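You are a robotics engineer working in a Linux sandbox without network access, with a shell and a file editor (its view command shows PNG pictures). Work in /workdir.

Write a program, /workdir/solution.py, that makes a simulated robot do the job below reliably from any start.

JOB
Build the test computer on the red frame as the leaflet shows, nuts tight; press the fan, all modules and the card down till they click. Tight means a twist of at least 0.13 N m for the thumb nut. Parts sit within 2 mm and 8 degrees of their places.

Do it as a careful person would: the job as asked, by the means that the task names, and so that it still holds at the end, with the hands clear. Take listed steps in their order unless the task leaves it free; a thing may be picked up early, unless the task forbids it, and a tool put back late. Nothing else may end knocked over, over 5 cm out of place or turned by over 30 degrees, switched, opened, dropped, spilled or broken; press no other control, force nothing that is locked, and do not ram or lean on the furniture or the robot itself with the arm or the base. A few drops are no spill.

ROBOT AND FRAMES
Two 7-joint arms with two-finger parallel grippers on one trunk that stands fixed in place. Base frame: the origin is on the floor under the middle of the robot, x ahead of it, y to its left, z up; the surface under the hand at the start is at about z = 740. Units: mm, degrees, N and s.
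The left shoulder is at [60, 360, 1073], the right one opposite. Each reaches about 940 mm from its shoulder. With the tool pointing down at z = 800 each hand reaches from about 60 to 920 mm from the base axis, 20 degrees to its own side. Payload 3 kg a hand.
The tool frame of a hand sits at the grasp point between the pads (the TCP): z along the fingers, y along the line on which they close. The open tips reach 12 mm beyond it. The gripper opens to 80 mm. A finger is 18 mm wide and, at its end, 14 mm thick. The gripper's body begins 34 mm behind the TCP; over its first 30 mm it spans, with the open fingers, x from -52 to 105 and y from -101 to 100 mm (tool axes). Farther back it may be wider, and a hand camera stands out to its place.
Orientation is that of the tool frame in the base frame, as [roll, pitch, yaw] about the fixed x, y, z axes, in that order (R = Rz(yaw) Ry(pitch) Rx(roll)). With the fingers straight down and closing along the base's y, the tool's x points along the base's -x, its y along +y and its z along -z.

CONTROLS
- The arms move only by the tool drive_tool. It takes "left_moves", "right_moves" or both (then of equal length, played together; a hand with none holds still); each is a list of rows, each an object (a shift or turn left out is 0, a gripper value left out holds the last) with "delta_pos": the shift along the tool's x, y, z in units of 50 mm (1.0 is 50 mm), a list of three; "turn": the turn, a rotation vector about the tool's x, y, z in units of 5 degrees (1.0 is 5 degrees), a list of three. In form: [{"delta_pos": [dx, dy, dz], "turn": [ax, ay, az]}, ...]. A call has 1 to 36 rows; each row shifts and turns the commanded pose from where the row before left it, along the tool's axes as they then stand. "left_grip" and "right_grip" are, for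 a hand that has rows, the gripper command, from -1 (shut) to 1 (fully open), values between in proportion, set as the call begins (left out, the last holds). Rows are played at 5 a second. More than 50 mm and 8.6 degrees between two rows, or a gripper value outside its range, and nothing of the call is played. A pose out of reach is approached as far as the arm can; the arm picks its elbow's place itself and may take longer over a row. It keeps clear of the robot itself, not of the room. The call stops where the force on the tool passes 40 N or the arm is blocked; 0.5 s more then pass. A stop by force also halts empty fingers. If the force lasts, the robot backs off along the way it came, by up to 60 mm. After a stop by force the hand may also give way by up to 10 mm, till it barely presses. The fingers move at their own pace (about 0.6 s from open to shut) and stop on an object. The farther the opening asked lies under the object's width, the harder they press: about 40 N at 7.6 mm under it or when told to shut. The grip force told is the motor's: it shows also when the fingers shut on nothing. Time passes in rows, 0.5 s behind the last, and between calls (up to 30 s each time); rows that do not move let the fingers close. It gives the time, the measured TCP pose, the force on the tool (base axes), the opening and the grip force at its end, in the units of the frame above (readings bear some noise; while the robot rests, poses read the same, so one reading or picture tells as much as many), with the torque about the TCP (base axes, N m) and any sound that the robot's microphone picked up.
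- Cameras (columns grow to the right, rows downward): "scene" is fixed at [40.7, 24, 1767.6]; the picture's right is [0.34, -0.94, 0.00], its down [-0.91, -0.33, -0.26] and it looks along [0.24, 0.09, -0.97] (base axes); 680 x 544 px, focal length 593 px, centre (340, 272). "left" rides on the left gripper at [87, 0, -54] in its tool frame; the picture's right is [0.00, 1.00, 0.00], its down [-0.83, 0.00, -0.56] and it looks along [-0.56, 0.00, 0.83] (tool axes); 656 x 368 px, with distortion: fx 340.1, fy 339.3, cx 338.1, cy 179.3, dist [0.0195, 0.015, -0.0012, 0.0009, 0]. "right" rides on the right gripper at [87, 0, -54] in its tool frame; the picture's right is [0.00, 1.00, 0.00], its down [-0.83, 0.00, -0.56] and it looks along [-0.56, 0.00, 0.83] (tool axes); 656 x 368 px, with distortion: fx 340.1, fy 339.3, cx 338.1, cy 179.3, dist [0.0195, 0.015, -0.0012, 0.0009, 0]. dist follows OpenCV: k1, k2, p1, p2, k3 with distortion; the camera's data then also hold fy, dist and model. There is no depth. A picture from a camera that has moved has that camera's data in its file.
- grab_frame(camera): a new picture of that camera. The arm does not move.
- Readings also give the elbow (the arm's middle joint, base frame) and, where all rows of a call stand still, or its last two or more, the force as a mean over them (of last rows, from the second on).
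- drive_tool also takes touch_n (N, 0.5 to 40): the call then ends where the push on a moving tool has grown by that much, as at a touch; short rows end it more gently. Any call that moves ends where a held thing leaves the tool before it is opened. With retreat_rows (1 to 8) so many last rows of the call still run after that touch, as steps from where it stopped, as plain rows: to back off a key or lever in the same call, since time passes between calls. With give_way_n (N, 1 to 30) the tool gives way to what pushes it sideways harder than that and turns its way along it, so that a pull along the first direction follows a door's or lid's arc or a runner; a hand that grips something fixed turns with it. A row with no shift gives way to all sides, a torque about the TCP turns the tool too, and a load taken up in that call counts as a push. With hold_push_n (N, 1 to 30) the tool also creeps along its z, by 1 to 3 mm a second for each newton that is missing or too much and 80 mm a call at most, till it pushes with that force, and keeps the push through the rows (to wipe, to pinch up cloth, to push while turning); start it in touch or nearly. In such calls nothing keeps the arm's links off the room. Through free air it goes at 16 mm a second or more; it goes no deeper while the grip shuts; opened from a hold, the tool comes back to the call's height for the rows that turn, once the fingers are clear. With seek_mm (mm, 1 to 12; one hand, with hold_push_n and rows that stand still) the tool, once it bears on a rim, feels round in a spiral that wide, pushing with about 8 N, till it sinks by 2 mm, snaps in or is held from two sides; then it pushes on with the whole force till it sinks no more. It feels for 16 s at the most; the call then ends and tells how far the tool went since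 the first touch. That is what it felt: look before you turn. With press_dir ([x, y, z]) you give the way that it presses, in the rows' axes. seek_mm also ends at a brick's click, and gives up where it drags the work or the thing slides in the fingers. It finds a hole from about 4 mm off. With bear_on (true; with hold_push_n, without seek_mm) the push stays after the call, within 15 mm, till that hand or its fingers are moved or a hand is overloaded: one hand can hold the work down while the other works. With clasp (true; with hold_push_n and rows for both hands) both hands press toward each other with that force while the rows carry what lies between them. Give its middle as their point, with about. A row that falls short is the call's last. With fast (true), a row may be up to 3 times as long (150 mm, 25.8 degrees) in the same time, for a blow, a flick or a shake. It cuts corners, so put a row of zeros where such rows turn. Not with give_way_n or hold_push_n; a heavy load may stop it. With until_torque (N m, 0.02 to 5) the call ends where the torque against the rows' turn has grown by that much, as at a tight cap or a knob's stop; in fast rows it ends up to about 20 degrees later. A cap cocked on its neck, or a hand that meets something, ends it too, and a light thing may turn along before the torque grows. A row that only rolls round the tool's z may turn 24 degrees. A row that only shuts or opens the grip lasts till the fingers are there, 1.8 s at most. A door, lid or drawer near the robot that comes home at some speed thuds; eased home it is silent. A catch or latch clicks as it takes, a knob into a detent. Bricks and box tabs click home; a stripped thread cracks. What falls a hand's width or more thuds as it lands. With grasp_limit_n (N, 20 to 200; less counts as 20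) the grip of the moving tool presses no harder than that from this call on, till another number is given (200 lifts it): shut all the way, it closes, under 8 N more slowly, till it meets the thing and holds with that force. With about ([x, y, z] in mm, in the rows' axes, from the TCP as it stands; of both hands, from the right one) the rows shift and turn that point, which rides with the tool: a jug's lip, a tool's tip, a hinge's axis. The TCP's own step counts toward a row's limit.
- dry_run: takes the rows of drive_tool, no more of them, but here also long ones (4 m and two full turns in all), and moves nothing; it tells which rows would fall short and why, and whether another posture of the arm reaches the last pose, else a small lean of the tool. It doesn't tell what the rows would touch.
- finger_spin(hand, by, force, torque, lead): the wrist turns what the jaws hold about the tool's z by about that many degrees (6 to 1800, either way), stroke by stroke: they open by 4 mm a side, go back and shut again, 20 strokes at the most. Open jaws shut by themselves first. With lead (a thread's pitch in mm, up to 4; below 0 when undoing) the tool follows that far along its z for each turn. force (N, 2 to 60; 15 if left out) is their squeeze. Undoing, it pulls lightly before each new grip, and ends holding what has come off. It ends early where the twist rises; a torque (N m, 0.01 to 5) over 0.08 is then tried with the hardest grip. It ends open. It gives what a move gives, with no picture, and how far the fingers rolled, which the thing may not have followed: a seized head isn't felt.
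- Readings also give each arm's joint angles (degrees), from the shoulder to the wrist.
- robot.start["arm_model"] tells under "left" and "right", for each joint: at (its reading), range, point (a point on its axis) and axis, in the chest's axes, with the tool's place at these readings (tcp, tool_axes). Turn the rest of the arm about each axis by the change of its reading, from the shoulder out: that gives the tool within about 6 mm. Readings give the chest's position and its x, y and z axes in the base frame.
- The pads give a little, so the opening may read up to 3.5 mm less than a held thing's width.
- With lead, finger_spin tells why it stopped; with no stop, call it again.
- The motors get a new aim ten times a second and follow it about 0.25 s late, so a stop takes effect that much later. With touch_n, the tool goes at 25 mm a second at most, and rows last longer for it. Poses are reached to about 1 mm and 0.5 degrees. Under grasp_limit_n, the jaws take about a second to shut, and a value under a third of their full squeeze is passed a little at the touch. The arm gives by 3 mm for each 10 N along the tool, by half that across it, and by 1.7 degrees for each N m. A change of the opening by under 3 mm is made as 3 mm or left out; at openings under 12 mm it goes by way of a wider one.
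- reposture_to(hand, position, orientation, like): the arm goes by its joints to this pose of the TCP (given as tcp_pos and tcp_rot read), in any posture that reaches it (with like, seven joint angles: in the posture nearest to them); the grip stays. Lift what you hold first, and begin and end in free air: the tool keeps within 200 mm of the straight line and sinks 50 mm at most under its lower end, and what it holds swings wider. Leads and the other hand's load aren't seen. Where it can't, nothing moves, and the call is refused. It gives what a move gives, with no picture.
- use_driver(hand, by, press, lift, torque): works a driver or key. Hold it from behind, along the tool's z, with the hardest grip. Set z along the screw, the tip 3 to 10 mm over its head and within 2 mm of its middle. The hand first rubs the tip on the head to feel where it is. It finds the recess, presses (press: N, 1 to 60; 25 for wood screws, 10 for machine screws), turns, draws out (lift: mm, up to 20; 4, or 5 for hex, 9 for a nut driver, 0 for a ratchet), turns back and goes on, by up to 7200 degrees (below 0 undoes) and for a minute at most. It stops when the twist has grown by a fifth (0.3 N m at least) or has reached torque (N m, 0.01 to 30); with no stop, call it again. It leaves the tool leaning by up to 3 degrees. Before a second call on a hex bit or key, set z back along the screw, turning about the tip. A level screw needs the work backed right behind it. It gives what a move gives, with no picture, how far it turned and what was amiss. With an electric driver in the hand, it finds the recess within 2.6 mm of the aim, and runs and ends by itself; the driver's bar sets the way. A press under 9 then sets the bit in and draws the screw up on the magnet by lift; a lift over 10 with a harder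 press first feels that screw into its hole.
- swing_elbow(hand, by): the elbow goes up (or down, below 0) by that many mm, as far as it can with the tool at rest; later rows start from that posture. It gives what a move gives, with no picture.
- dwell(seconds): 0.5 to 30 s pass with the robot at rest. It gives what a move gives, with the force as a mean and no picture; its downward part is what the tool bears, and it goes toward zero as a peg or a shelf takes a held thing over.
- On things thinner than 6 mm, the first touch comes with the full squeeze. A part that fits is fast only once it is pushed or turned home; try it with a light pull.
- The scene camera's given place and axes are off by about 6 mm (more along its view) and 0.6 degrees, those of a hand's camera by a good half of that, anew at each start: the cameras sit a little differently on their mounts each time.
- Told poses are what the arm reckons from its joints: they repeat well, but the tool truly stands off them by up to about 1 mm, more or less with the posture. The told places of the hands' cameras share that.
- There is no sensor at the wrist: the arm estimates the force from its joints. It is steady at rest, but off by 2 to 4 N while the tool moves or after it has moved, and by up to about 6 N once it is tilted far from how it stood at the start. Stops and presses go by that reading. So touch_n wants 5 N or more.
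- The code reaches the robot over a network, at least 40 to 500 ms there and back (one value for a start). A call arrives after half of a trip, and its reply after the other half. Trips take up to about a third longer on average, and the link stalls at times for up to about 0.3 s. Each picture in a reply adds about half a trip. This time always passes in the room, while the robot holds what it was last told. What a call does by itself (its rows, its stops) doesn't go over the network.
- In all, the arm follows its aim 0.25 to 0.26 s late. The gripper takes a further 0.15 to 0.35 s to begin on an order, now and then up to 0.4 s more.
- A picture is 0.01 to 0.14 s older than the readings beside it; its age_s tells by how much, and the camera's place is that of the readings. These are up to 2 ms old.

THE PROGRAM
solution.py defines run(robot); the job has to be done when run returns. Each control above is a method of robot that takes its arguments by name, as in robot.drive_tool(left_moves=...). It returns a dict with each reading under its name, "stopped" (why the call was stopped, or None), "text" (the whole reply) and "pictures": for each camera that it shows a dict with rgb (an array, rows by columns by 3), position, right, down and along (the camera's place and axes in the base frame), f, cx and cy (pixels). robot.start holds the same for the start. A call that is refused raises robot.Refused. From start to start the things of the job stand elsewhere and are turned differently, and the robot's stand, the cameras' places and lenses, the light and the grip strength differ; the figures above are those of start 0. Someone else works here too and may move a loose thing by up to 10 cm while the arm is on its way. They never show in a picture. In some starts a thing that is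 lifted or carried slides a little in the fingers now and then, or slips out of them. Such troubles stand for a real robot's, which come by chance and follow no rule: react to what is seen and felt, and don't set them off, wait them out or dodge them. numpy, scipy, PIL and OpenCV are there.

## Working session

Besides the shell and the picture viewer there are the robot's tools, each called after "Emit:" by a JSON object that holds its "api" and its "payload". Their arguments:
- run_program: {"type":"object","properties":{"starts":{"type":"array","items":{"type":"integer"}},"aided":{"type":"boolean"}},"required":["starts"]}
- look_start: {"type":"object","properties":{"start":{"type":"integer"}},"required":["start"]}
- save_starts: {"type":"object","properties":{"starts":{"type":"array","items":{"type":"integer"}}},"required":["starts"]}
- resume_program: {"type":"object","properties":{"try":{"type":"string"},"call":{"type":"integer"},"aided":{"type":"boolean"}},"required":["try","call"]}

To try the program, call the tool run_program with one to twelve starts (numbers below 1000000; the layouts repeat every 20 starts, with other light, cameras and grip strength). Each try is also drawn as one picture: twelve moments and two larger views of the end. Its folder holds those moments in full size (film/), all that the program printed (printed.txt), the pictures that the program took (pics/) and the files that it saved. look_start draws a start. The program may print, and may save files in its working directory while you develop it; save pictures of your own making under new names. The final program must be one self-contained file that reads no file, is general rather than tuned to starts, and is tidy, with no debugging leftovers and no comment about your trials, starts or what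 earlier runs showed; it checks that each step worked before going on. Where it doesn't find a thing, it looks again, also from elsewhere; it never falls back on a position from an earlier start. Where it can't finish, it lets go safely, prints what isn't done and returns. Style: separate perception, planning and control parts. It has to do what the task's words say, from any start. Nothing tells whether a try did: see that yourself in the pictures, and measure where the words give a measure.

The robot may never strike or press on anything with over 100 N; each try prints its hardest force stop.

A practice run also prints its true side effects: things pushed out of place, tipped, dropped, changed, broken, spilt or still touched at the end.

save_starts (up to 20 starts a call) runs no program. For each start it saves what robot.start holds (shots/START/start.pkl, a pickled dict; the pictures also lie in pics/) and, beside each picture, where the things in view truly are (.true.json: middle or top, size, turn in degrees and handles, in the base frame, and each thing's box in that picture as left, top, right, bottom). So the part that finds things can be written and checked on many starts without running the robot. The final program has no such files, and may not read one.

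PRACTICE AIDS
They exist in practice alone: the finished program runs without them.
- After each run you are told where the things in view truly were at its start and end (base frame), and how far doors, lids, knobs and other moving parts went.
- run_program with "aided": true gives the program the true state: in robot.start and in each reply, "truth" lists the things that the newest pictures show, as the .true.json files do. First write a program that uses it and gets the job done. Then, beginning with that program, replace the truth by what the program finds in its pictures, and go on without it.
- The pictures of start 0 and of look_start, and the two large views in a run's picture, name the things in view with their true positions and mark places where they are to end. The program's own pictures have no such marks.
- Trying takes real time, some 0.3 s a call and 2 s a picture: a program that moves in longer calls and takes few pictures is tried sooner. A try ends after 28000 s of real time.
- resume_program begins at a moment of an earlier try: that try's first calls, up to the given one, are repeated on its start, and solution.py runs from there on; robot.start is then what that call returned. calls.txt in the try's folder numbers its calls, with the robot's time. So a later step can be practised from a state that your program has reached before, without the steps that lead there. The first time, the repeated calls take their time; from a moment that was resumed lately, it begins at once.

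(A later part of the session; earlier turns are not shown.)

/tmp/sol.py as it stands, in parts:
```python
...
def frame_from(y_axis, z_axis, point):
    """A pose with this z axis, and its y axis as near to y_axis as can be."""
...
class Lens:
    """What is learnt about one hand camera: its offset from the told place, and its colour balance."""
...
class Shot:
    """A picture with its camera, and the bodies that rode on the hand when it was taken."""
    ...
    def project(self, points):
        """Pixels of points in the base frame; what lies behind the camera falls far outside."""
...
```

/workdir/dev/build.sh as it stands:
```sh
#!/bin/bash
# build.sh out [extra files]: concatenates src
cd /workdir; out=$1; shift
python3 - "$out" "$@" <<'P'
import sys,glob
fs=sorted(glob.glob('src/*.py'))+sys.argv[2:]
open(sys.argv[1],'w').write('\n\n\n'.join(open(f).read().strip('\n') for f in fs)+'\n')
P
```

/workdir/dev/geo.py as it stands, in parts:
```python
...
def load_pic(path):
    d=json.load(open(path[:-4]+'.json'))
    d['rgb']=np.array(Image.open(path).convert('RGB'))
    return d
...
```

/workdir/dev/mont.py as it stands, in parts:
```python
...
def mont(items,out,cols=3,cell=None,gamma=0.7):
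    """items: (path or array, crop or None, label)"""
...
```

```bash
cd /workdir && cat dev/kin.py dev/base.py dev/base2.py; cat solution.py | head -50
```

```text
import numpy as np
from scipy.spatial.transform import Rotation as Rot
def unit(v):
    v=np.asarray(v,float); return v/np.linalg.norm(v,axis=-1,keepdims=True)
def spin(axis,ang):
    """rotation matrices about one axis, angles in radians (array)"""
    ang=np.asarray(ang,float)[...,None,None]
    K=np.array([[0,-axis[2],axis[1]],[axis[2],0,-axis[0]],[-axis[1],axis[0],0]])
    return np.eye(3)+np.sin(ang)*K+(1-np.cos(ang))*(K@K)
def mv(R,v): return np.einsum('...ij,...j->...i',R,v)
def tr(R): return np.swapaxes(R,-1,-2)
def angle_about(axis,a,b):
    return np.arctan2(np.cross(a,b)@axis,(a*b).sum(-1)-(a@axis)*(b@axis))
def two_turns(w1,w2,a,b,sign):
    """angles with spin(w1,t1) spin(w2,t2) a = b"""
    a=a+0*b;b=b+0*a
    c=w1@w2;n=np.cross(w1,w2)
    al=(c*(a@w2)-b@w1)/(c*c-1);be=(c*(b@w1)-a@w2)/(c*c-1)
    g2=((a*a).sum(-1)-al*al-be*be-2*al*be*c)/(n@n)
    z=al[...,None]*w1+be[...,None]*w2+(sign*np.sqrt(np.maximum(g2,0)))[...,None]*n
    return angle_about(w1,z,b),angle_about(w2,a,z),g2>0
class Kin:
    def __init__(s,m,chest):
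        s.at=np.array(m['at']);s.lo,s.hi=np.array(m['range']).T
        s.pt=np.array(m['point'])+chest;s.ax=unit(m['axis']);s.tcp=np.array(m['tcp'])+chest
        u,_,v=np.linalg.svd(np.array(m['tool_axes']).T);s.R0=u@v
        s.S=s.pt[0];s.W=s.pt[4]
    def fk(s,q):
        """joint points (…,7,3), tcp, R"""
        q=np.radians(np.asarray(q,float)-s.at)
        R=np.broadcast_to(np.eye(3),q.shape[:-1]+(3,3));t=np.zeros(q.shape[:-1]+(3,));P=[]
        for i in range(7):
            P.append(mv(R,s.pt[i])+t)
            R=R@spin(s.ax[i],q[...,i]);t=P[-1]-mv(R,s.pt[i])
        return np.stack(P,-2),mv(R,s.tcp)+t,R@s.R0
    def ik(s,p,R,step=3.):
        q7=np.arange(s.lo[6],s.hi[6],step)
        R6=R@s.R0.T@spin(s.ax[6],-np.radians(q7-s.at[6]))
        W=p+R@s.R0.T@(s.pt[6]-s.tcp)+mv(R6,s.W-s.pt[6])
        w=s.ax[3];u=s.W-s.pt[3];v=s.S-s.pt[3]
        d2=((W-s.S)**2).sum(-1)-(w@(u-v))**2
        u=u-w*(w@u);v=v-w*(w@v)
        c=(u@u+v@v-d2)/(2*np.linalg.norm(u)*np.linalg.norm(v))
        t0=angle_about(w,u,v)
        t4=t0-np.arccos(np.clip(c,-1,1))
        R4=spin(w,t4)
        a=mv(tr(R6),s.S-W);b=mv(tr(R4),s.S-s.pt[3])+s.pt[3]-s.W
        out=[]
        for s1 in (1,-1):
            t5,t6,ok=two_turns(s.ax[4],s.ax[5],a,b,s1)
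            R3=R6@tr(R4@spin(s.ax[4],t5)@spin(s.ax[5],t6))
            for s2 in (1,-1):
                t1,t2,_=two_turns(s.ax[0],s.ax[1],s.ax[2],mv(R3,s.ax[2]),s2)
                t3=angle_about(s.ax[2],s.ax[1],mv(tr(spin(s.ax[0],t1)@spin(s.ax[1],t2))@R3,s.ax[1]))
                q=np.degrees(np.stack([t1,t2,t3,t4,t5,t6,np.radians(q7-s.at[6])],-1))+s.at
                mid=(s.lo+s.hi)/2;q=(q-mid+180)%360-180+mid
                out.append(q[ok&(np.abs(c)<1)&(q>s.lo).all(-1)&(q<s.hi).all(-1)])
        return np.concatenate(out)
    def margin(s,q):
        lo=s.lo.copy();lo[3]=35
        return np.minimum(q-lo,s.hi-q).min(-1)
import numpy as np, cv2, json
from scipy.spatial.transform import Rotation as Rot
DOWN=np.diag([-1.,1.,-1.])
def rz(a): return Rot.from_euler('z',a,degrees=True).as_matrix()
def ry(a): return Rot.from_euler('y',a,degrees=True).as_matrix()
def rx(a): return Rot.from_euler('x',a,degrees=True).as_matrix()
CAMOFF=np.array([87.,0,-54])
class Bot:
    def __init__(s,robot): s.r=robot; s.last=dict(robot.start); s.n=0
    def upd(s,o):
        s.last.update(o); return o
    def pose(s,h):
        return np.array(s.last[h+'_tcp_pos'],float),Rot.from_euler('xyz',s.last[h+'_tcp_rot'],degrees=True).as_matrix()
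    def rows(s,p0,R0,p1,R1,step=45,turn=8):
        rv=Rot.from_matrix(R0.T@R1).as_rotvec(degrees=True)
        n=max(1,int(np.ceil(max(np.linalg.norm(p1-p0)/step,np.linalg.norm(rv)/turn))))
        out=[];R=R0
        for i in range(n):
            out.append({'delta_pos':list(map(float,R.T@(p1-p0)/n/50)),'turn':list(map(float,rv/n/5))})
            R=R@Rot.from_rotvec(rv/n,degrees=True).as_matrix()
        return out
    def move(s,h,p,R=None,step=45,turn=8,grip=None,**kw):
        p0,R0=s.pose(h)
        if R is None:R=R0
        rows=s.rows(p0,R0,np.array(p,float),R,step,turn)
        for i in range(0,len(rows),36):
            a={h+'_moves':rows[i:i+36]}
            if grip is not None:a[h+'_grip']=grip
            o=s.upd(s.r.drive_tool(**a,**kw))
            if o['stopped']:break
        return o
    def grip(s,h,g,**kw):
        return s.upd(s.r.drive_tool(**{h+'_moves':[{}],h+'_grip':g},**kw))
    def pic(s,c):
        return s.r.grab_frame(camera=c)['pictures'][c]
    def view(s,h,target,yaw,dist,pitch=0,pic=True):
        R=rz(yaw)@ry(pitch)@DOWN
        along=R@np.array([-0.5635,0,0.8262])
        p=np.array(target,float)-along*dist-R@CAMOFF
        p0,R0=s.pose(h)
        o=s.move(h,p,R)
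        if 'out of reach' in o['text'] or o['stopped']: print('!!',target,yaw,o['stopped'],[l for l in o['text'].split('\n') if 'reach' in l])
        s.upd(s.r.dwell(seconds=0.7))
        if pic: return s.pic(h)
class Bot2(Bot):
    def __init__(s,robot):
        Bot.__init__(s,robot); st=robot.start
        s.k={h:Kin(st['arm_model'][h],np.array(st['chest position'])) for h in('left','right')}
        s.f=open('log.txt','w')
    def log(s,*a): print(*a,file=s.f,flush=True)
    def posture(s,h,p,R):
        k=s.k[h];q=k.ik(np.array(p,float),R)
        P=k.fk(q)[0];ok=(np.abs(q[:,4])<100)&(np.abs(q[:,2])<90)&(P[:,3,2]>k.S[2])
        if not ok.any(): return None
        q=q[ok];return q[(np.minimum(k.margin(q),8)-0.1*np.abs(q[:,2])).argmax()]
    def go(s,h,p,R,step=45,**kw):
        p=np.array(p,float);p0,R0=s.pose(h);k=s.k[h];q1=s.posture(h,p,R)
        if q1 is None: s.log('no posture',h,p);return None
        q0=np.array(s.last[h+'_joint angles'])
        hd=lambda p:np.degrees(np.arctan2(p[1]-k.S[1],p[0]-k.S[0]))
        want=hd(p)-hd(p0)+(q1[6]-q0[6])*np.sign(k.ax[6][2])
        D=R@R0.T;yaw=np.degrees(np.arctan2(D[1,0]-D[0,1],D[0,0]+D[1,1]))
        yaw+=360*np.round((want-yaw)/360)
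        rv=Rot.from_matrix(R0.T@rz(-yaw)@R).as_rotvec()
        n=int(np.ceil(max(1,np.linalg.norm(p-p0)/step,(abs(yaw)+np.degrees(np.linalg.norm(rv)))/8)))
        rows=[];pa,Ra=p0,R0
        for i in range(1,n+1):
            t=i/n;pb=p0+(p-p0)*t;Rb=rz(yaw*t)@R0@Rot.from_rotvec(rv*t).as_matrix()
            rows+=s.rows(pa,Ra,pb,Rb,50,8.5);pa,Ra=pb,Rb
        for i in range(0,len(rows),36):
            o=s.upd(s.r.drive_tool(**{h+'_moves':rows[i:i+36]},**kw))
            if 'out of reach' in o['text'] or o['stopped']:
                s.log('!!',p,o['stopped'],[l for l in o['text'].split('\n') if 'reach' in l]);break
        return o
    def view(s,h,target,yaw,dist,pitch=0,pic=True):
        R=rz(yaw)@ry(pitch)@DOWN
        along=R@np.array([-0.5635,0,0.8262])
        p=np.array(target,float)-along*dist-R@CAMOFF
        if s.go(h,p,R) is None: return
        o=s.upd(s.r.dwell(seconds=1))
        s.log('view',h,np.round(target),yaw,dist,pitch,'err',np.round(np.array(o[h+'_tcp_pos'])-p,1),o[h+'_joint angles'])
        if pic: return s.pic(h)
import numpy as np, cv2, json
from scipy.spatial.transform import Rotation as Rot
DOWN=np.diag([-1.,1.,-1.])
def rz(a): return Rot.from_euler('z',a,degrees=True).as_matrix()
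def ry(a): return Rot.from_euler('y',a,degrees=True).as_matrix()
def rx(a): return Rot.from_euler('x',a,degrees=True).as_matrix()
CAMOFF=np.array([87.,0,-54])
class Bot:
    def __init__(s,robot): s.r=robot; s.last=dict(robot.start); s.n=0
    def upd(s,o):
        s.last.update(o); return o
    def pose(s,h):
        return np.array(s.last[h+'_tcp_pos'],float),Rot.from_euler('xyz',s.last[h+'_tcp_rot'],degrees=True).as_matrix()
    def rows(s,p0,R0,p1,R1,step=45,turn=8):
        rv=Rot.from_matrix(R0.T@R1).as_rotvec(degrees=True)
        n=max(1,int(np.ceil(max(np.linalg.norm(p1-p0)/step,np.linalg.norm(rv)/turn))))
        out=[];R=R0
        for i in range(n):
            out.append({'delta_pos':list(map(float,R.T@(p1-p0)/n/50)),'turn':list(map(float,rv/n/5))})
            R=R@Rot.from_rotvec(rv/n,degrees=True).as_matrix()
        return out
    def move(s,h,p,R=None,step=45,turn=8,grip=None,**kw):
        p0,R0=s.pose(h)
        if R is None:R=R0
        rows=s.rows(p0,R0,np.array(p,float),R,step,turn)
        for i in range(0,len(rows),36):
            a={h+'_moves':rows[i:i+36]}
            if grip is not None:a[h+'_grip']=grip
            o=s.upd(s.r.drive_tool(**a,**kw))
            if o['stopped']:break
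        return o
    def grip(s,h,g,**kw):
        return s.upd(s.r.drive_tool(**{h+'_moves':[{}],h+'_grip':g},**kw))
    def pic(s,c):
        return s.r.grab_frame(camera=c)['pictures'][c]
    def view(s,h,target,yaw,dist,pitch=0,pic=True):
        R=rz(yaw)@ry(pitch)@DOWN
        along=R@np.array([-0.5635,0,0.8262])
        p=np.array(target,float)-along*dist-R@CAMOFF
        p0,R0=s.pose(h)
        o=s.move(h,p,R)
        if 'out of reach' in o['text'] or o['stopped']: print('!!',target,yaw,o['stopped'],[l for l in o['text'].split('\n') if 'reach' in l])
        s.upd(s.r.dwell(seconds=0.7))
        if pic: return s.pic(h)
import numpy as np
from scipy.spatial.transform import Rotation as Rot
def unit(v):
    v=np.asarray(v,float); return v/np.linalg.norm(v,axis=-1,keepdims=True)
def spin(axis,ang):
    """rotation matrices about one axis, angles in radians (array)"""
```

View /workdir/start0/pics/000_scene.png

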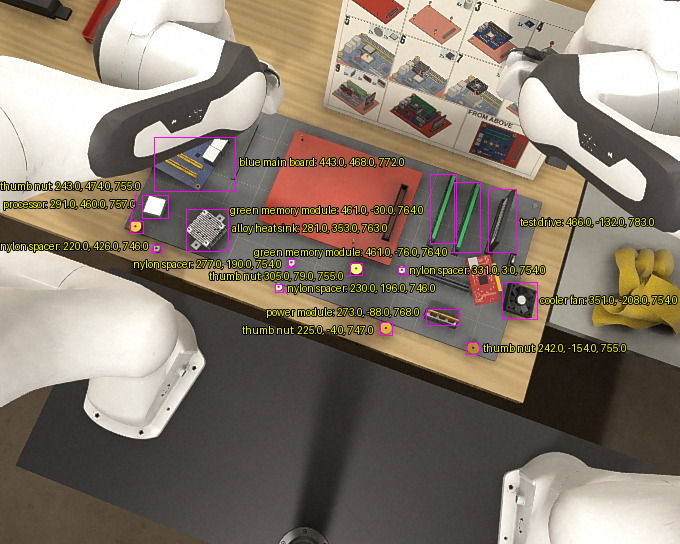

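```bash
cd /workdir && cat dev/mont.py dev/geo.py; ls shots/6 shots/6/pics; python3 -c "
import json
t=json.load(open('shots/6/pics/000_scene.true.json'))
print(json.dumps(t)[:3500])
"; ls runs/009_start6/pics | wc -l; ls /tmp/*.pkl; cat runs/009_start6/calls.txt | head -20
```

```text
import sys,numpy as np
from PIL import Image,ImageDraw
def mont(items,out,cols=3,cell=None,gamma=0.7):
    """items: (path or array, crop or None, label)"""
    ims=[]
    for it in items:
        p,b,l=(list(it)+[None,None])[:3] if isinstance(it,tuple) else (it,None,None)
        im=Image.open(p).convert('RGB') if isinstance(p,str) else Image.fromarray(p)
        if l is None and isinstance(p,str): l=p.split('/')[-1][:-4]
        if b: im=im.crop(b)
        if cell: im=im.resize(cell,Image.BICUBIC)
        if gamma!=1: im=Image.fromarray(((np.array(im)/255.)**gamma*255).astype('uint8'))
        if l: ImageDraw.Draw(im).text((3,3),str(l),fill=(255,255,0))
        ims.append(im)
    w=max(i.width for i in ims);h=max(i.height for i in ims)
    W=Image.new('RGB',(w*cols,h*((len(ims)+cols-1)//cols)))
    for k,im in enumerate(ims): W.paste(im,((k%cols)*w,(k//cols)*h))
    W.save(out)
import numpy as np, cv2, json, pickle
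from PIL import Image
def load_pic(path):
    d=json.load(open(path[:-4]+'.json'))
    d['rgb']=np.array(Image.open(path).convert('RGB'))
    return d
class Cam:
    def __init__(s,d):
        s.rgb=d.get('rgb'); s.p=np.array(d['position'],float)
        R=np.array([d['right'],d['down'],d['along']],float)
        u,_,vt=np.linalg.svd(R); s.R=u@vt
        s.K=np.array([[d['f'],0,d['cx']],[0,d.get('fy',d['f']),d['cy']],[0,0,1.]])
        s.dist=np.array(d.get('dist',[0]*5),float)
    def proj(s,P):
        P=np.asarray(P,float); q=(P-s.p)@s.R.T
        x=q[...,0]/q[...,2]; y=q[...,1]/q[...,2]; r2=x*x+y*y
        k1,k2,p1,p2,k3=s.dist; g=1+k1*r2+k2*r2*r2
        xd=x*g+2*p1*x*y+p2*(r2+2*x*x); yd=y*g+p1*(r2+2*y*y)+2*p2*x*y
        return np.stack([s.K[0,0]*xd+s.K[0,2],s.K[1,1]*yd+s.K[1,2]],-1)
    def ray(s,uv):
        uv=np.asarray(uv,float); n=cv2.undistortPoints(uv.reshape(-1,1,2),s.K,s.dist).reshape(-1,2)
        d=np.c_[n,np.ones(len(n))]@s.R
        return d.reshape(uv.shape[:-1]+(3,))
    def onz(s,uv,z):
        d=s.ray(uv); return s.p+d*((z-s.p[2])/d[...,2])[...,None]
def tri(cams,uvs):
    A=np.zeros((3,3));b=np.zeros(3)
    for c,uv in zip(cams,uvs):
        d=c.ray(uv);d/=np.linalg.norm(d);M=np.eye(3)-np.outer(d,d);A+=M;b+=M@c.p
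    return np.linalg.solve(A,b)
shots/6:
pics
start.pkl

shots/6/pics:
000_left.json
000_left.png
000_left.true.json
000_right.json
000_right.png
000_right.true.json
000_scene.json
000_scene.png
000_scene.true.json
{"time_s": 0.0, "things": [{"name": "nylon spacer", "centre": [422.0, 153.0, 754.0], "size": [12.0, 12.0, 12.0], "yaw": 45.0, "tilt": 0, "foot_top_z": [748.0, 760.0], "box": [339, 364, 348, 377]}, {"name": "nylon spacer", "centre": [450.0, 383.0, 746.0], "size": [12.0, 12.0, 12.0], "yaw": -5.0, "tilt": 0, "foot_top_z": [740.0, 752.0], "box": [216, 480, 229, 499]}, {"name": "nylon spacer", "centre": [322.0, 216.0, 746.0], "size": [12.0, 12.0, 12.0], "yaw": -70.0, "tilt": 0, "foot_top_z": [740.0, 752.0], "box": [397, 417, 409, 433]}, {"name": "nylon spacer", "centre": [401.0, -111.0, 754.0], "size": [12.0, 12.0, 12.0], "yaw": 40.0, "tilt": 0, "foot_top_z": [748.0, 760.0], "box": [422, 281, 430, 292]}, {"name": "blue main board", "centre": [549.0, 252.0, 770.0], "size": [170.0, 170.0, 30.0], "yaw": -90.0, "tilt": 0, "foot_top_z": [755.0, 785.0], "box": [105, 339, 308, 450]}, {"name": "processor", "centre": [391.0, 310.0, 757.0], "size": [38.0, 38.0, 5.0], "yaw": -85.0, "tilt": 0, "foot_top_z": [755.0, 760.0], "box": [285, 437, 333, 468]}, {"name": "alloy heat sink", "centre": [355.0, 85.0, 763.0], "size": [78.0, 50.0, 31.0], "yaw": 25.0, "tilt": 0, "foot_top_z": [748.0, 779.0], "box": [382, 330, 445, 370]}, {"name": "test drive", "centre": [566.0, -282.0, 783.0], "size": [7.0, 100.0, 70.0], "yaw": -90.0, "tilt": 0, "foot_top_z": [748.0, 818.0], "box": [342, 195, 396, 232]}, {"name": "clock cell", "centre": [516.0, -325.0, 758.0], "size": [20.0, 3.0, 20.0], "yaw": 0.0, "tilt": 2, "foot_top_z": [748.0, 768.0], "box": [397, 221, 408, 227]}, {"name": "thumb nut", "centre":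 [322.0, -294.0, 749.0], "size": [20.0, 20.0, 15.0], "yaw": -103.0, "tilt": 90, "foot_top_z": [736.0, 762.0], "box": [498, 248, 510, 261]}, {"name": "thumb nut", "centre": [323.0, -48.0, 747.0], "size": [20.0, 20.0, 15.0], "yaw": -51.0, "tilt": 0, "foot_top_z": [740.0, 755.0], "box": [458, 310, 473, 325]}, {"name": "thumb nut", "centre": [381.0, 168.0, 755.0], "size": [20.0, 20.0, 15.0], "yaw": 143.0, "tilt": 0, "foot_top_z": [748.0, 763.0], "box": [361, 373, 379, 391]}, {"name": "thumb nut", "centre": [352.0, -135.0, 755.0], "size": [20.0, 20.0, 15.0], "yaw": -147.0, "tilt": 0, "foot_top_z": [748.0, 763.0], "box": [455, 278, 469, 291]}, {"name": "cooler fan", "centre": [637.0, -345.0, 757.0], "size": [50.0, 50.0, 15.0], "yaw": -5.0, "tilt": 15, "foot_top_z": [743.0, 771.0], "box": [328, 208, 342, 219]}, {"name": "green memory module", "centre": [561.0, -180.0, 764.0], "size": [133.0, 6.0, 32.0], "yaw": 0.0, "tilt": 0, "foot_top_z": [748.0, 780.0], "box": [312, 233, 385, 256]}, {"name": "green memory module", "centre": [561.0, -226.0, 764.0], "size": [133.0, 6.0, 32.0], "yaw": 0.0, "tilt": 0, "foot_top_z": [748.0, 780.0], "box": [324, 224, 395, 245]}]}
118
/tmp/c15.pkl
/tmp/c6.pkl
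1 3.0 s drive_tool
2 4.7 s drive_tool
3 7.1 s drive_tool
4 8.7 s dwell
5 8.9 s grab_frame
6 11.6 s drive_tool
7 13.3 s dwell
8 13.4 s grab_frame
9 16.2 s drive_tool
10 17.8 s dwell
11 18.0 s grab_frame
12 19.7 s drive_tool
13 21.4 s dwell
14 21.5 s grab_frame
15 27.5 s drive_tool
16 29.1 s dwell
17 29.3 s grab_frame
18 31.8 s drive_tool
19 33.5 s dwell
20 33.6 s grab_frame
```

```bash
cd /workdir && ls runs/009_start6/pics | grep png | tr '\n' ' '; python3 - <<'P'
import sys;sys.path.insert(0,'dev')
from mont import mont
import glob
fs=sorted(glob.glob('runs/009_start6/pics/*_left.png'))
mont(fs[:30],'/tmp/m1.png',cols=5,cell=(394,221))
fs=sorted(glob.glob('runs/009_start6/pics/*_right.png'))
mont(fs[:30],'/tmp/m2.png',cols=5,cell=(394,221))
P
```

```text
000_left.png 000_right.png 000_scene.png 006_left.png 010_left.png 013_left.png 017_left.png 021_left.png 025_left.png 029_left.png 033_left.png 036_left.png 040_left.png 043_left.png 047_left.png 050_left.png 054_left.png 057_left.png 061_left.png 065_left.png 069_left.png 072_left.png 076_left.png 080_left.png 083_left.png 087_left.png 090_left.png 094_left.png 097_left.png 101_left.png 104_left.png 108_left.png 111_left.png 117_left.png 121_left.png 125_left.png 128_left.png 132_left.png 136_left.png 139_left.png 143_left.png 146_left.png 149_left.png 153_left.png 156_left.png 160_left.png 163_left.png 166_left.png 170_left.png 174_right.png 175_right.png 176_right.png 178_right.png 181_right.png 185_right.png 188_right.png 192_right.png 195_right.png 198_right.png 
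```

View /tmp/m1.png

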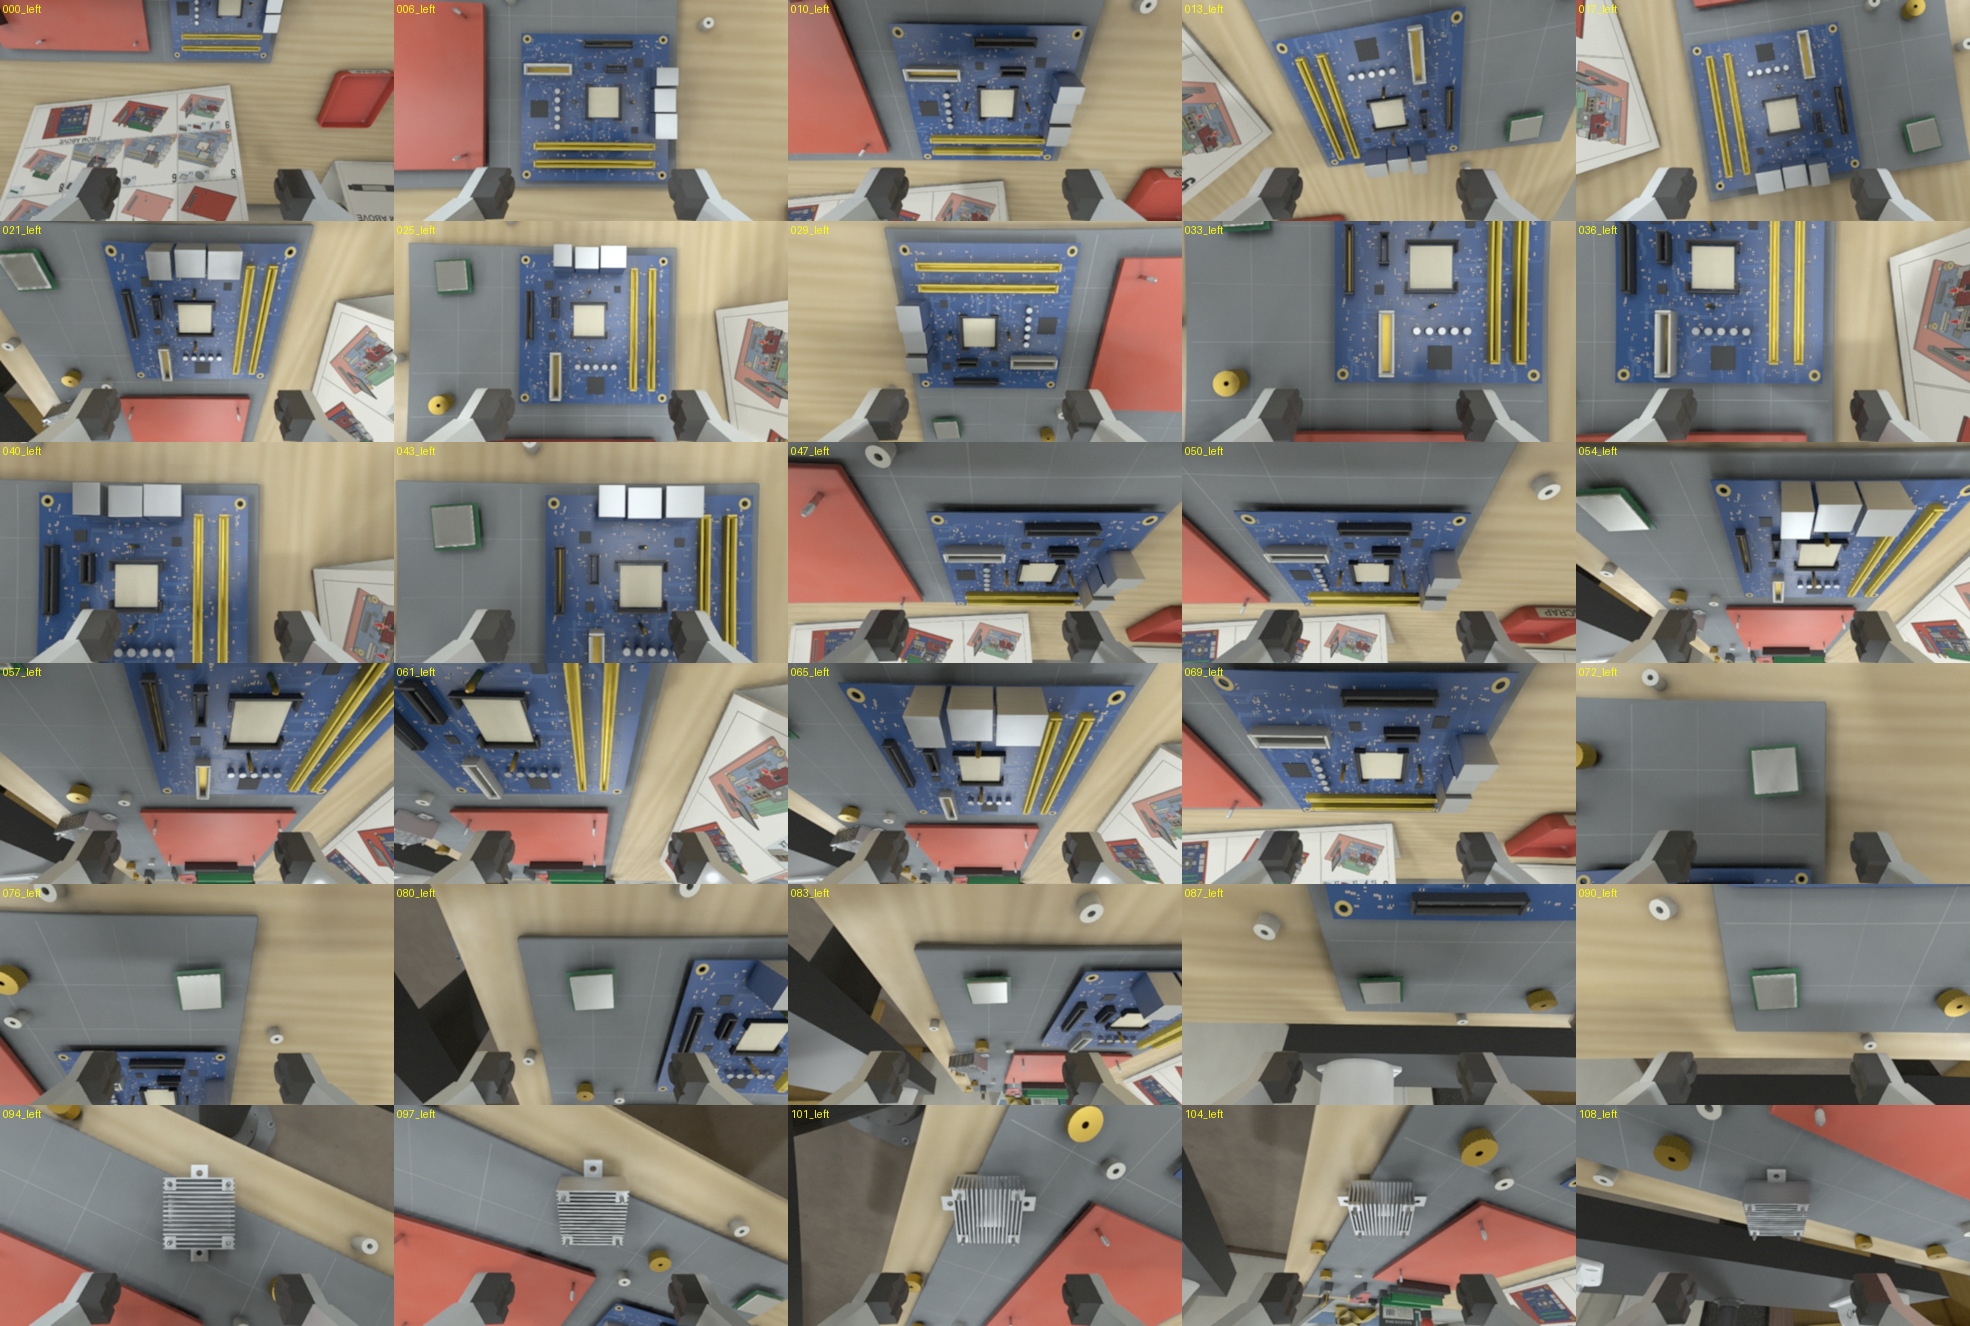

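View /tmp/m2.png

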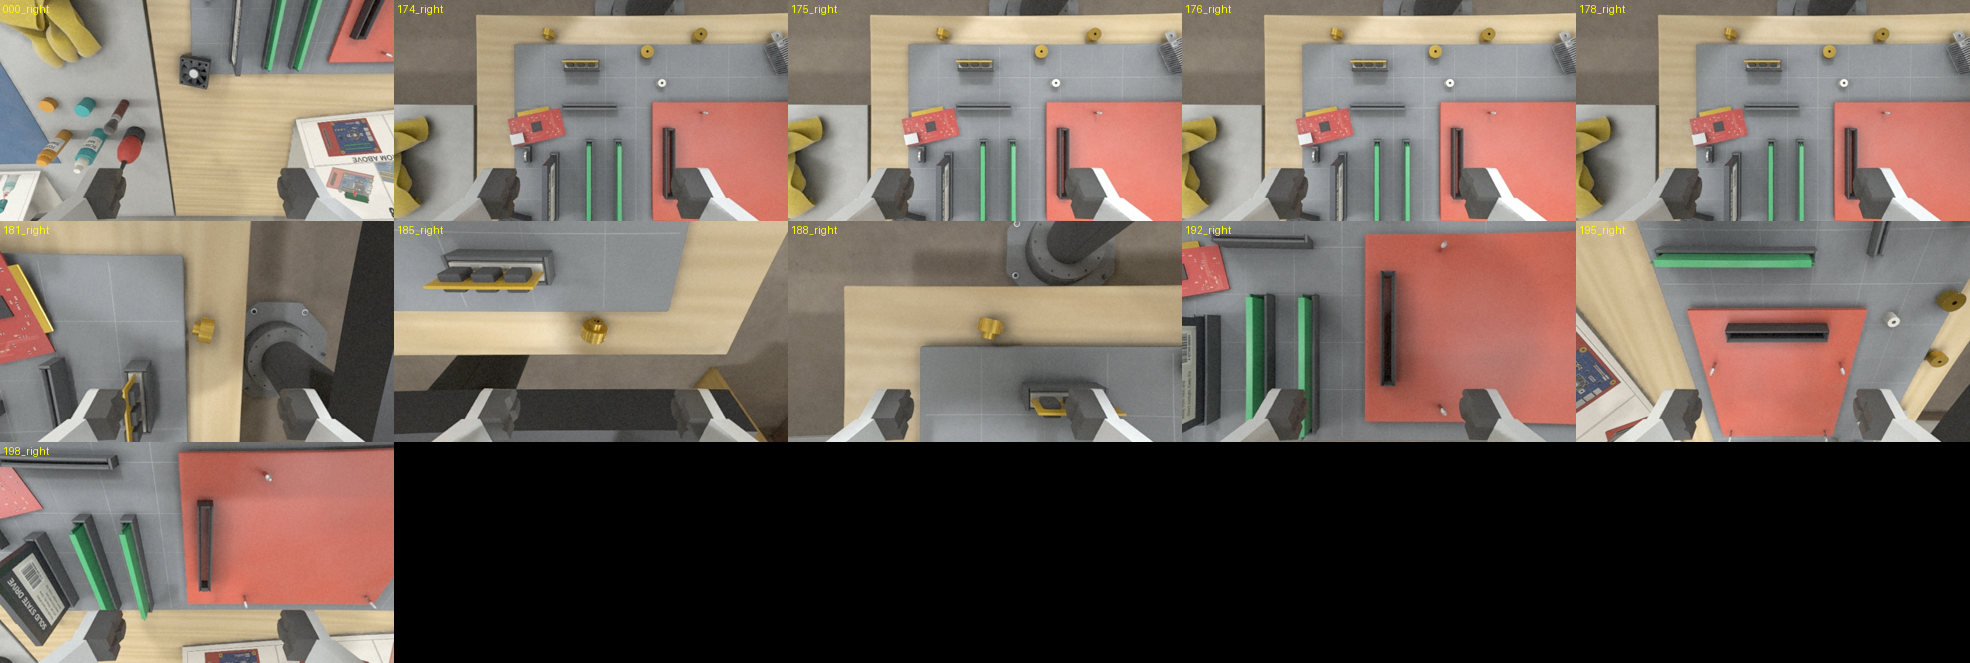

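```bash
cd /workdir && ls runs/008_start9/pics | grep png | tr '\n' ' '; grep -B1 reposture runs/00[5678]_start9/calls.txt | head -30; python3 - <<'P'
import sys;sys.path.insert(0,'dev')
from mont import mont
import glob
fs=sorted(glob.glob('runs/008_start9/pics/*t.png'))[2:]
mont(fs[:20],'/tmp/m1.png',cols=4,cell=(492,276))
P
```

```text
000_left.png 000_right.png 000_scene.png 065_right.png 068_right.png 073_right.png 077_right.png 081_right.png 085_left.png 088_left.png 092_left.png 095_left.png 099_left.png 102_left.png runs/005_start9/calls.txt-7 12.6 s drive_tool
runs/005_start9/calls.txt:8 14.8 s reposture_to
--
runs/005_start9/calls.txt-16 24.4 s drive_tool
runs/005_start9/calls.txt:17 29.6 s reposture_to
--
runs/005_start9/calls.txt-25 38.5 s drive_tool
runs/005_start9/calls.txt:26 43.8 s reposture_to
--
runs/006_start9/calls.txt-1 1.8 s drive_tool
runs/006_start9/calls.txt:2 5.0 s reposture_to
runs/006_start9/calls.txt:3 8.0 s reposture_to
runs/006_start9/calls.txt:4 13.1 s reposture_to
runs/006_start9/calls.txt:5 14.1 s reposture_to
--
runs/007_start9/calls.txt-1 1.9 s drive_tool
runs/007_start9/calls.txt:2 5.0 s reposture_to
runs/007_start9/calls.txt:3 9.2 s reposture_to
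--
runs/007_start9/calls.txt-11 19.4 s drive_tool
runs/007_start9/calls.txt:12 25.4 s reposture_to
runs/007_start9/calls.txt:13 28.3 s reposture_to
--
runs/007_start9/calls.txt-21 42.4 s drive_tool
runs/007_start9/calls.txt:22 47.0 s reposture_to
runs/007_start9/calls.txt:23 51.0 s reposture_to
--
runs/007_start9/calls.txt-31 60.1 s drive_tool
runs/007_start9/calls.txt:32 64.5 s reposture_to
--
```

View /tmp/m1.png

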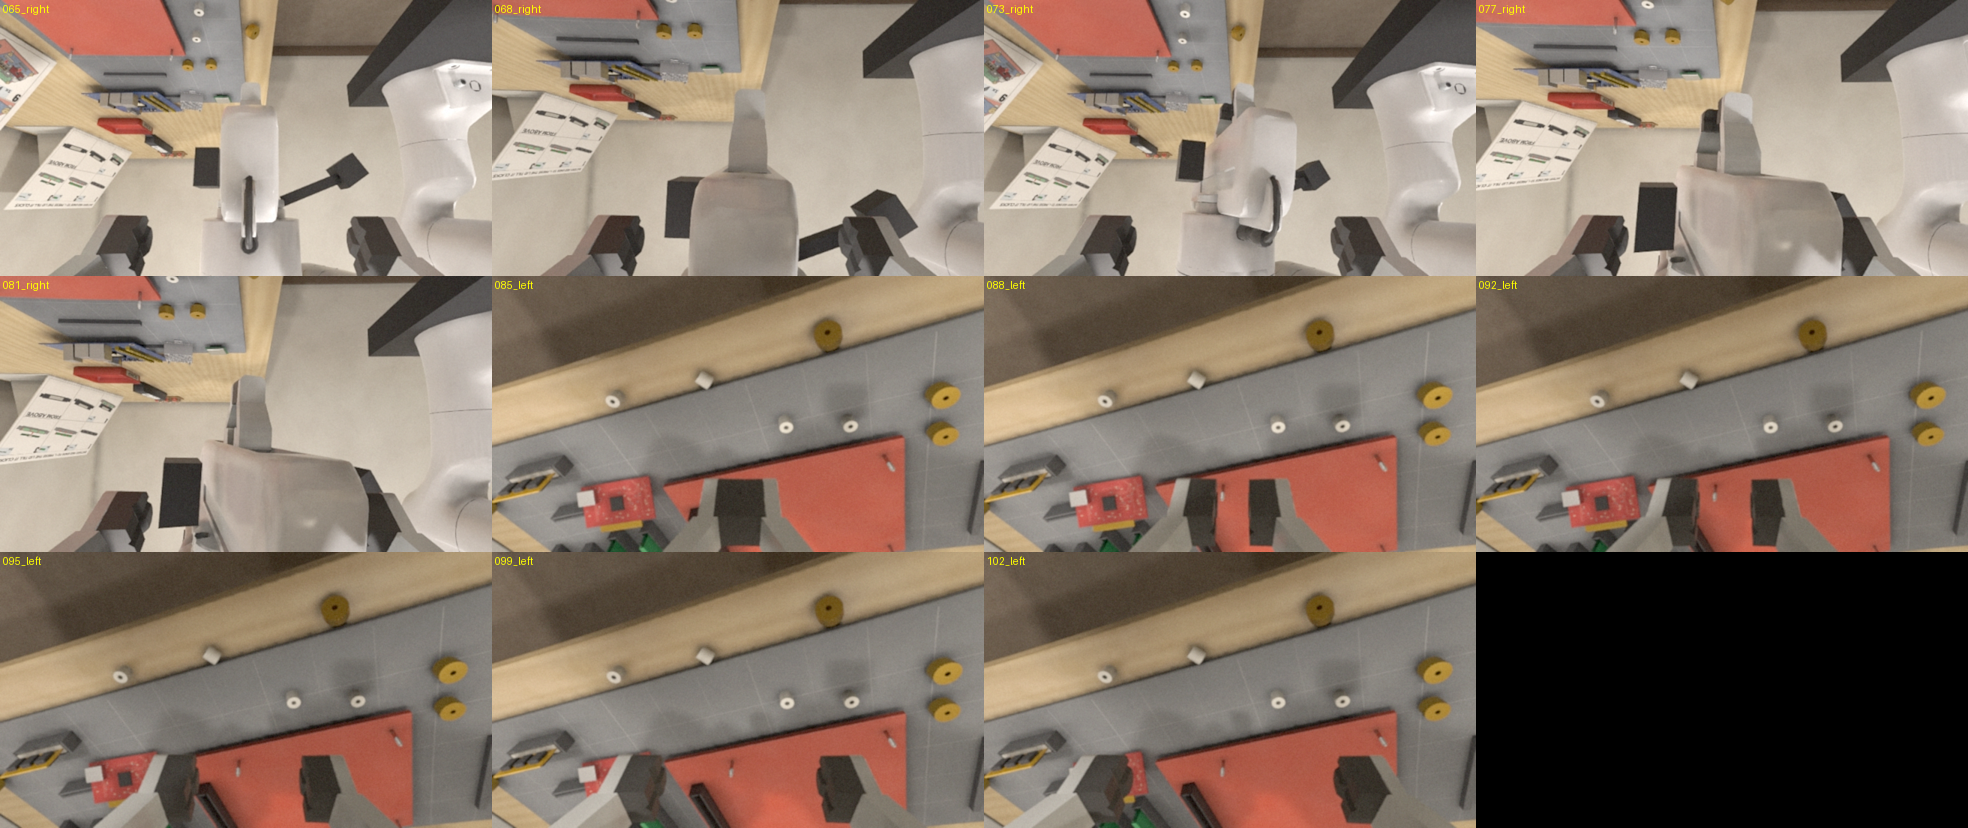

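```bash
cd /workdir && python3 - <<'P'
import sys;sys.path.insert(0,'dev')
from tools import *
items=[]
for f,gap,b in (('runs/008_start9/pics/085_left.png',0,(250,250,410,368)),('runs/008_start9/pics/102_left.png',80,(420,250,580,368)),('runs/008_start9/pics/077_right.png',80,(60,250,220,368))):
    p=load_pic(f);s=Shot(p,Lens())
    im=cv2.resize((np.clip(p['rgb'][b[1]:b[3],b[0]:b[2]]/255.,0,1)**0.5*255).astype('uint8'),None,fx=4,fy=4,interpolation=cv2.INTER_CUBIC)
    cam=frame_from([-0.8262,0,-0.5635],[-0.5635,0,0.8262],[87,0,-54])
    s.told=cam
    for z in (12,0,-10,-20):
        for y in (0,9,14,20,26):
            for sg in (1,-1):
                q=(s.project(np.array([9,sg*(gap/2+y),z]))-b[:2]+.5)*4
                cv2.circle(im,(int(q[0]),int(q[1])),2,(255,255,0),-1)
    items.append(im)
mont(items,'/tmp/m1.png',cols=3,gamma=1)
P
```

```text
(no output)
```

View /tmp/m1.png

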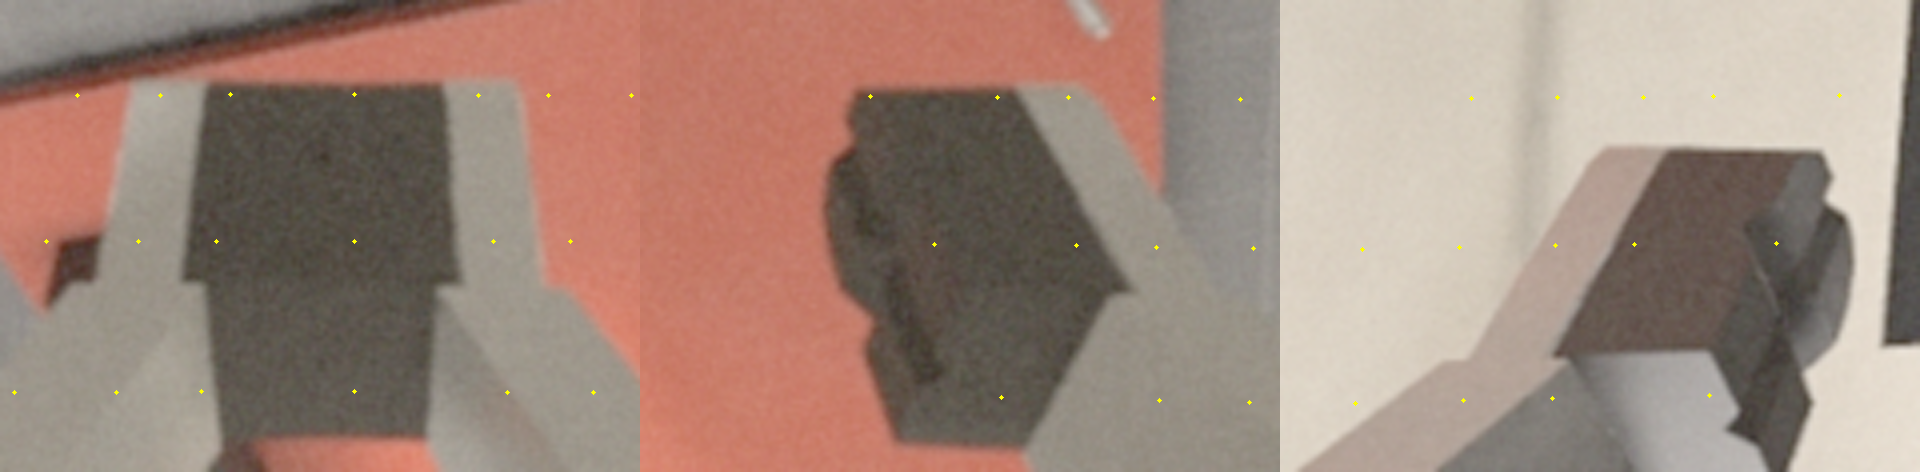

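```bash
cd /workdir && python3 - <<'P'
import pickle,numpy as np
s=pickle.load(open('shots/6/start.pkl','rb'))
print({k:(v if k not in('pictures','truth','text') else '..') for k,v in s.items()})
for i in range(20):
    s=pickle.load(open(f'shots/{i}/start.pkl','rb'));print(i,s['chest position'],s['chest axes'][0],s['left_tcp_pos'],s['right_tcp_pos'],s['left_tcp_rot'],s['right_tcp_rot'])
P
```

```text
{'stopped': None, 'text': '..', 'clock': 0.0, 'left_tcp_pos': [584.6, 218.2, 1062.7], 'left_tcp_rot': [180.0, 0.0, -180.0], 'left_force': [0.0, 0.0, 0.0], 'left_ft_torque': [0.0, 0.0, 0.0], 'left_finger_gap': 80.0, 'left_finger_force': 0.0, 'left_joint angles': [9.7, -0.2, 5.4, 120.1, 0.1, 60.1, 15.1], 'left_elbow': [139.0, 339.0, 1388.9], 'right_tcp_pos': [578.6, -332.0, 1023.8], 'right_tcp_rot': [180.0, 0.0, -180.0], 'right_force': [0.0, 0.0, 0.0], 'right_ft_torque': [0.0, 0.0, 0.0], 'right_finger_gap': 80.0, 'right_finger_force': 0.0, 'right_joint angles': [1.6, -1.7, 1.5, 127.9, 0.1, 53.8, 3.0], 'right_elbow': [132.9, -355.8, 1391.2], 'chest position': [0.1, 0.0, 1073.1], 'chest axes': [[1.0, -0.0002, 0.0], [0.0002, 1.0, 0.0], [0.0, 0.0, 1.0]], 'pictures': '..', 'arm_model': {'left': {'at': [9.73, -0.19, 5.39, 120.07, 0.06, 60.12, 15.13], 'range': [[-164.0, 164.0], [-99.0, 99.0], [-164.0, 164.0], [6.0, 174.0], [-164.0, 164.0], [-33.0, 179.0], [-209.0, 119.0]], 'point': [[60.0, 360.0, 0.0], [60.0, 360.0, 0.0], [58.9, 360.2, 316.0], [138.6, 338.7, 316.3], [499.7, 241.2, 196.5], [499.7, 241.2, 196.5], [584.7, 218.2, 89.5]], 'axis': [[0.0, 0.0, -1.0], [0.1689, 0.9856, 0.0], [0.0033, -0.0006, -1.0], [0.2607, 0.9654, 0.0003], [-0.8372, 0.2259, 0.4981], [0.2602, 0.9656, -0.0006], [0.0, 0.0006, 1.0]], 'slides': [False, False, False, False, False, False, False], 'tcp': [584.7,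 218.2, -10.5], 'tool_axes': [[-1.0, -0.0008, 0.0], [-0.0008, 1.0, -0.0006], [0.0, -0.0006, -1.0]]}, 'right': {'at': [1.62, -1.71, 1.46, 127.94, 0.05, 53.77, 3.04], 'range': [[-164.0, 164.0], [-99.0, 99.0], [-164.0, 164.0], [6.0, 174.0], [-164.0, 164.0], [-33.0, 179.0], [-209.0, 119.0]], 'point': [[60.0, -360.0, 0.0], [60.0, -360.0, 0.0], [50.6, -360.3, 315.9], [132.9, -355.8, 318.3], [490.9, -336.7, 157.9], [490.9, -336.7, 157.9], [578.8, -332.0, 50.9]], 'axis': [[0.0, 0.0, 1.0], [-0.0283, 0.9996, 0.0], [-0.0298, -0.0008, 0.9996], [-0.0537, 0.9986, -0.0008], [0.8055, 0.0429, -0.591], [-0.0532, 0.9986, 0.0], [0.0, 0.0, -1.0]], 'slides': [False, False, False, False, False, False, False], 'tcp': [578.8, -332.0, -49.1], 'tool_axes': [[-1.0, -0.0001, 0.0], [-0.0001, 1.0, 0.0], [0.0, 0.0, -1.0]]}}}
0 [0.0, 0.0, 1073.2] [1.0, -0.0002, 0.0] [418.3, 339.2, 992.9] [541.1, -131.5, 1011.9] [-180.0, 0.0, 180.0] [-180.0, 0.0, -180.0]
1 [-0.1, 0.1, 1073.1] [1.0, -0.0002, 0.0] [584.5, 260.3, 997.5] [496.6, -275.3, 1044.2] [180.0, 0.1, 180.0] [-180.0, -0.1, 179.9]
2 [0.0, -0.2, 1073.2] [1.0, 0.0, 0.0] [555.5, 293.0, 1038.8] [620.1, -155.0, 1030.7] [-180.0, 0.0, 179.9] [-180.0, 0.0, 180.0]
3 [-0.0, -0.0, 1072.9] [1.0, -0.0002, 0.0] [545.6, 247.2, 1015.1] [620.3, -240.1, 987.6] [-179.9, -0.1, -179.9] [180.0, 0.0, -179.9]
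4 [0.0, 0.1, 1073.2] [1.0, 0.0, 0.0] [498.0, 466.8, 1022.8] [482.4, -51.3, 1006.9] [180.0, 0.0, -180.0] [180.0, 0.0, 179.9]
5 [-0.1, 0.2, 1072.9] [1.0, -0.0002, 0.0] [487.9, 182.1, 1062.8] [566.0, -270.3, 1017.4] [180.0, -0.1, -179.9] [-180.0, 0.0, -180.0]
6 [0.1, 0.0, 1073.1] [1.0, -0.0002, 0.0] [584.6, 218.2, 1062.7] [578.6, -332.0, 1023.8] [180.0, 0.0, -180.0] [180.0, 0.0, -180.0]
7 [-0.2, 0.1, 1073.0] [1.0, -0.0002, 0.0] [575.0, 115.2, 1074.4] [427.6, -323.9, 1018.0] [-180.0, 0.0, 180.0] [-179.9, 0.0, -179.9]
8 [-0.0, 0.1, 1072.7] [1.0, 0.0, 0.0] [661.3, 161.1, 1073.9] [473.5, -373.0, 1093.8] [-180.0, 0.1, 180.0] [-180.0, 0.0, -180.0]
9 [0.2, 0.1, 1072.9] [1.0, -0.0002, 0.0] [623.2, 219.1, 998.7] [506.6, -216.1, 1070.6] [179.9, -0.1, -179.9] [180.0, 0.1, 179.9]
10 [0.1, 0.1, 1073.1] [1.0, -0.0002, 0.0] [518.2, 165.3, 1025.5] [599.7, -315.9, 1015.0] [-180.0, -0.1, 180.0] [-180.0, 0.0, 179.9]
11 [0.0, -0.2, 1073.0] [1.0, -0.0002, 0.0] [437.8, 290.3, 1062.5] [642.4, -182.6, 1011.0] [-180.0, 0.0, 180.0] [-180.0, 0.0, -180.0]
12 [-0.1, -0.1, 1072.9] [1.0, 0.0, 0.0] [482.7, 46.2, 1038.4] [466.8, -511.8, 1040.7] [179.9, 0.0, -180.0] [-180.0, 0.0, 180.0]
13 [-0.0, -0.2, 1073.0] [1.0, -0.0002, 0.0] [605.7, 215.2, 1083.7] [567.5, -332.0, 1015.2] [180.0, -0.1, 180.0] [-180.0, 0.0, 180.0]
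14 [0.0, -0.0, 1073.0] [1.0, -0.0002, 0.0] [498.8, 273.2, 1007.3] [594.0, -224.1, 1047.1] [180.0, 0.0, 180.0] [179.8, 0.0, 179.8]
15 [-0.3, 0.0, 1072.7] [1.0, -0.0002, 0.0] [601.0, 249.8, 1014.1] [517.4, -191.4, 1034.5] [-180.0, 0.0, -180.0] [-180.0, 0.0, -180.0]
16 [-0.1, 0.2, 1072.8] [1.0, -0.0002, 0.0] [477.3, 208.6, 1047.6] [539.2, -143.6, 1006.1] [-180.0, 0.0, -180.0] [-180.0, 0.0, -180.0]
17 [-0.1, -0.0, 1073.0] [1.0, 0.0, 0.0] [530.9, 383.1, 1068.8] [694.1, -359.7, 979.6] [-180.0, 0.0, -180.0] [180.0, 0.0, -180.0]
18 [0.1, -0.0, 1073.0] [1.0, -0.0002, 0.0] [516.0, 246.1, 1069.2] [575.8, -196.6, 1064.5] [180.0, -0.1, 180.0] [180.0, 0.0, -179.8]
19 [-0.1, -0.1, 1073.0] [1.0, -0.0002, 0.0] [477.7, 80.9, 1057.4] [517.6, -306.3, 1031.2] [-180.0, 0.0, 179.9] [179.9, 0.1, 179.9]
```

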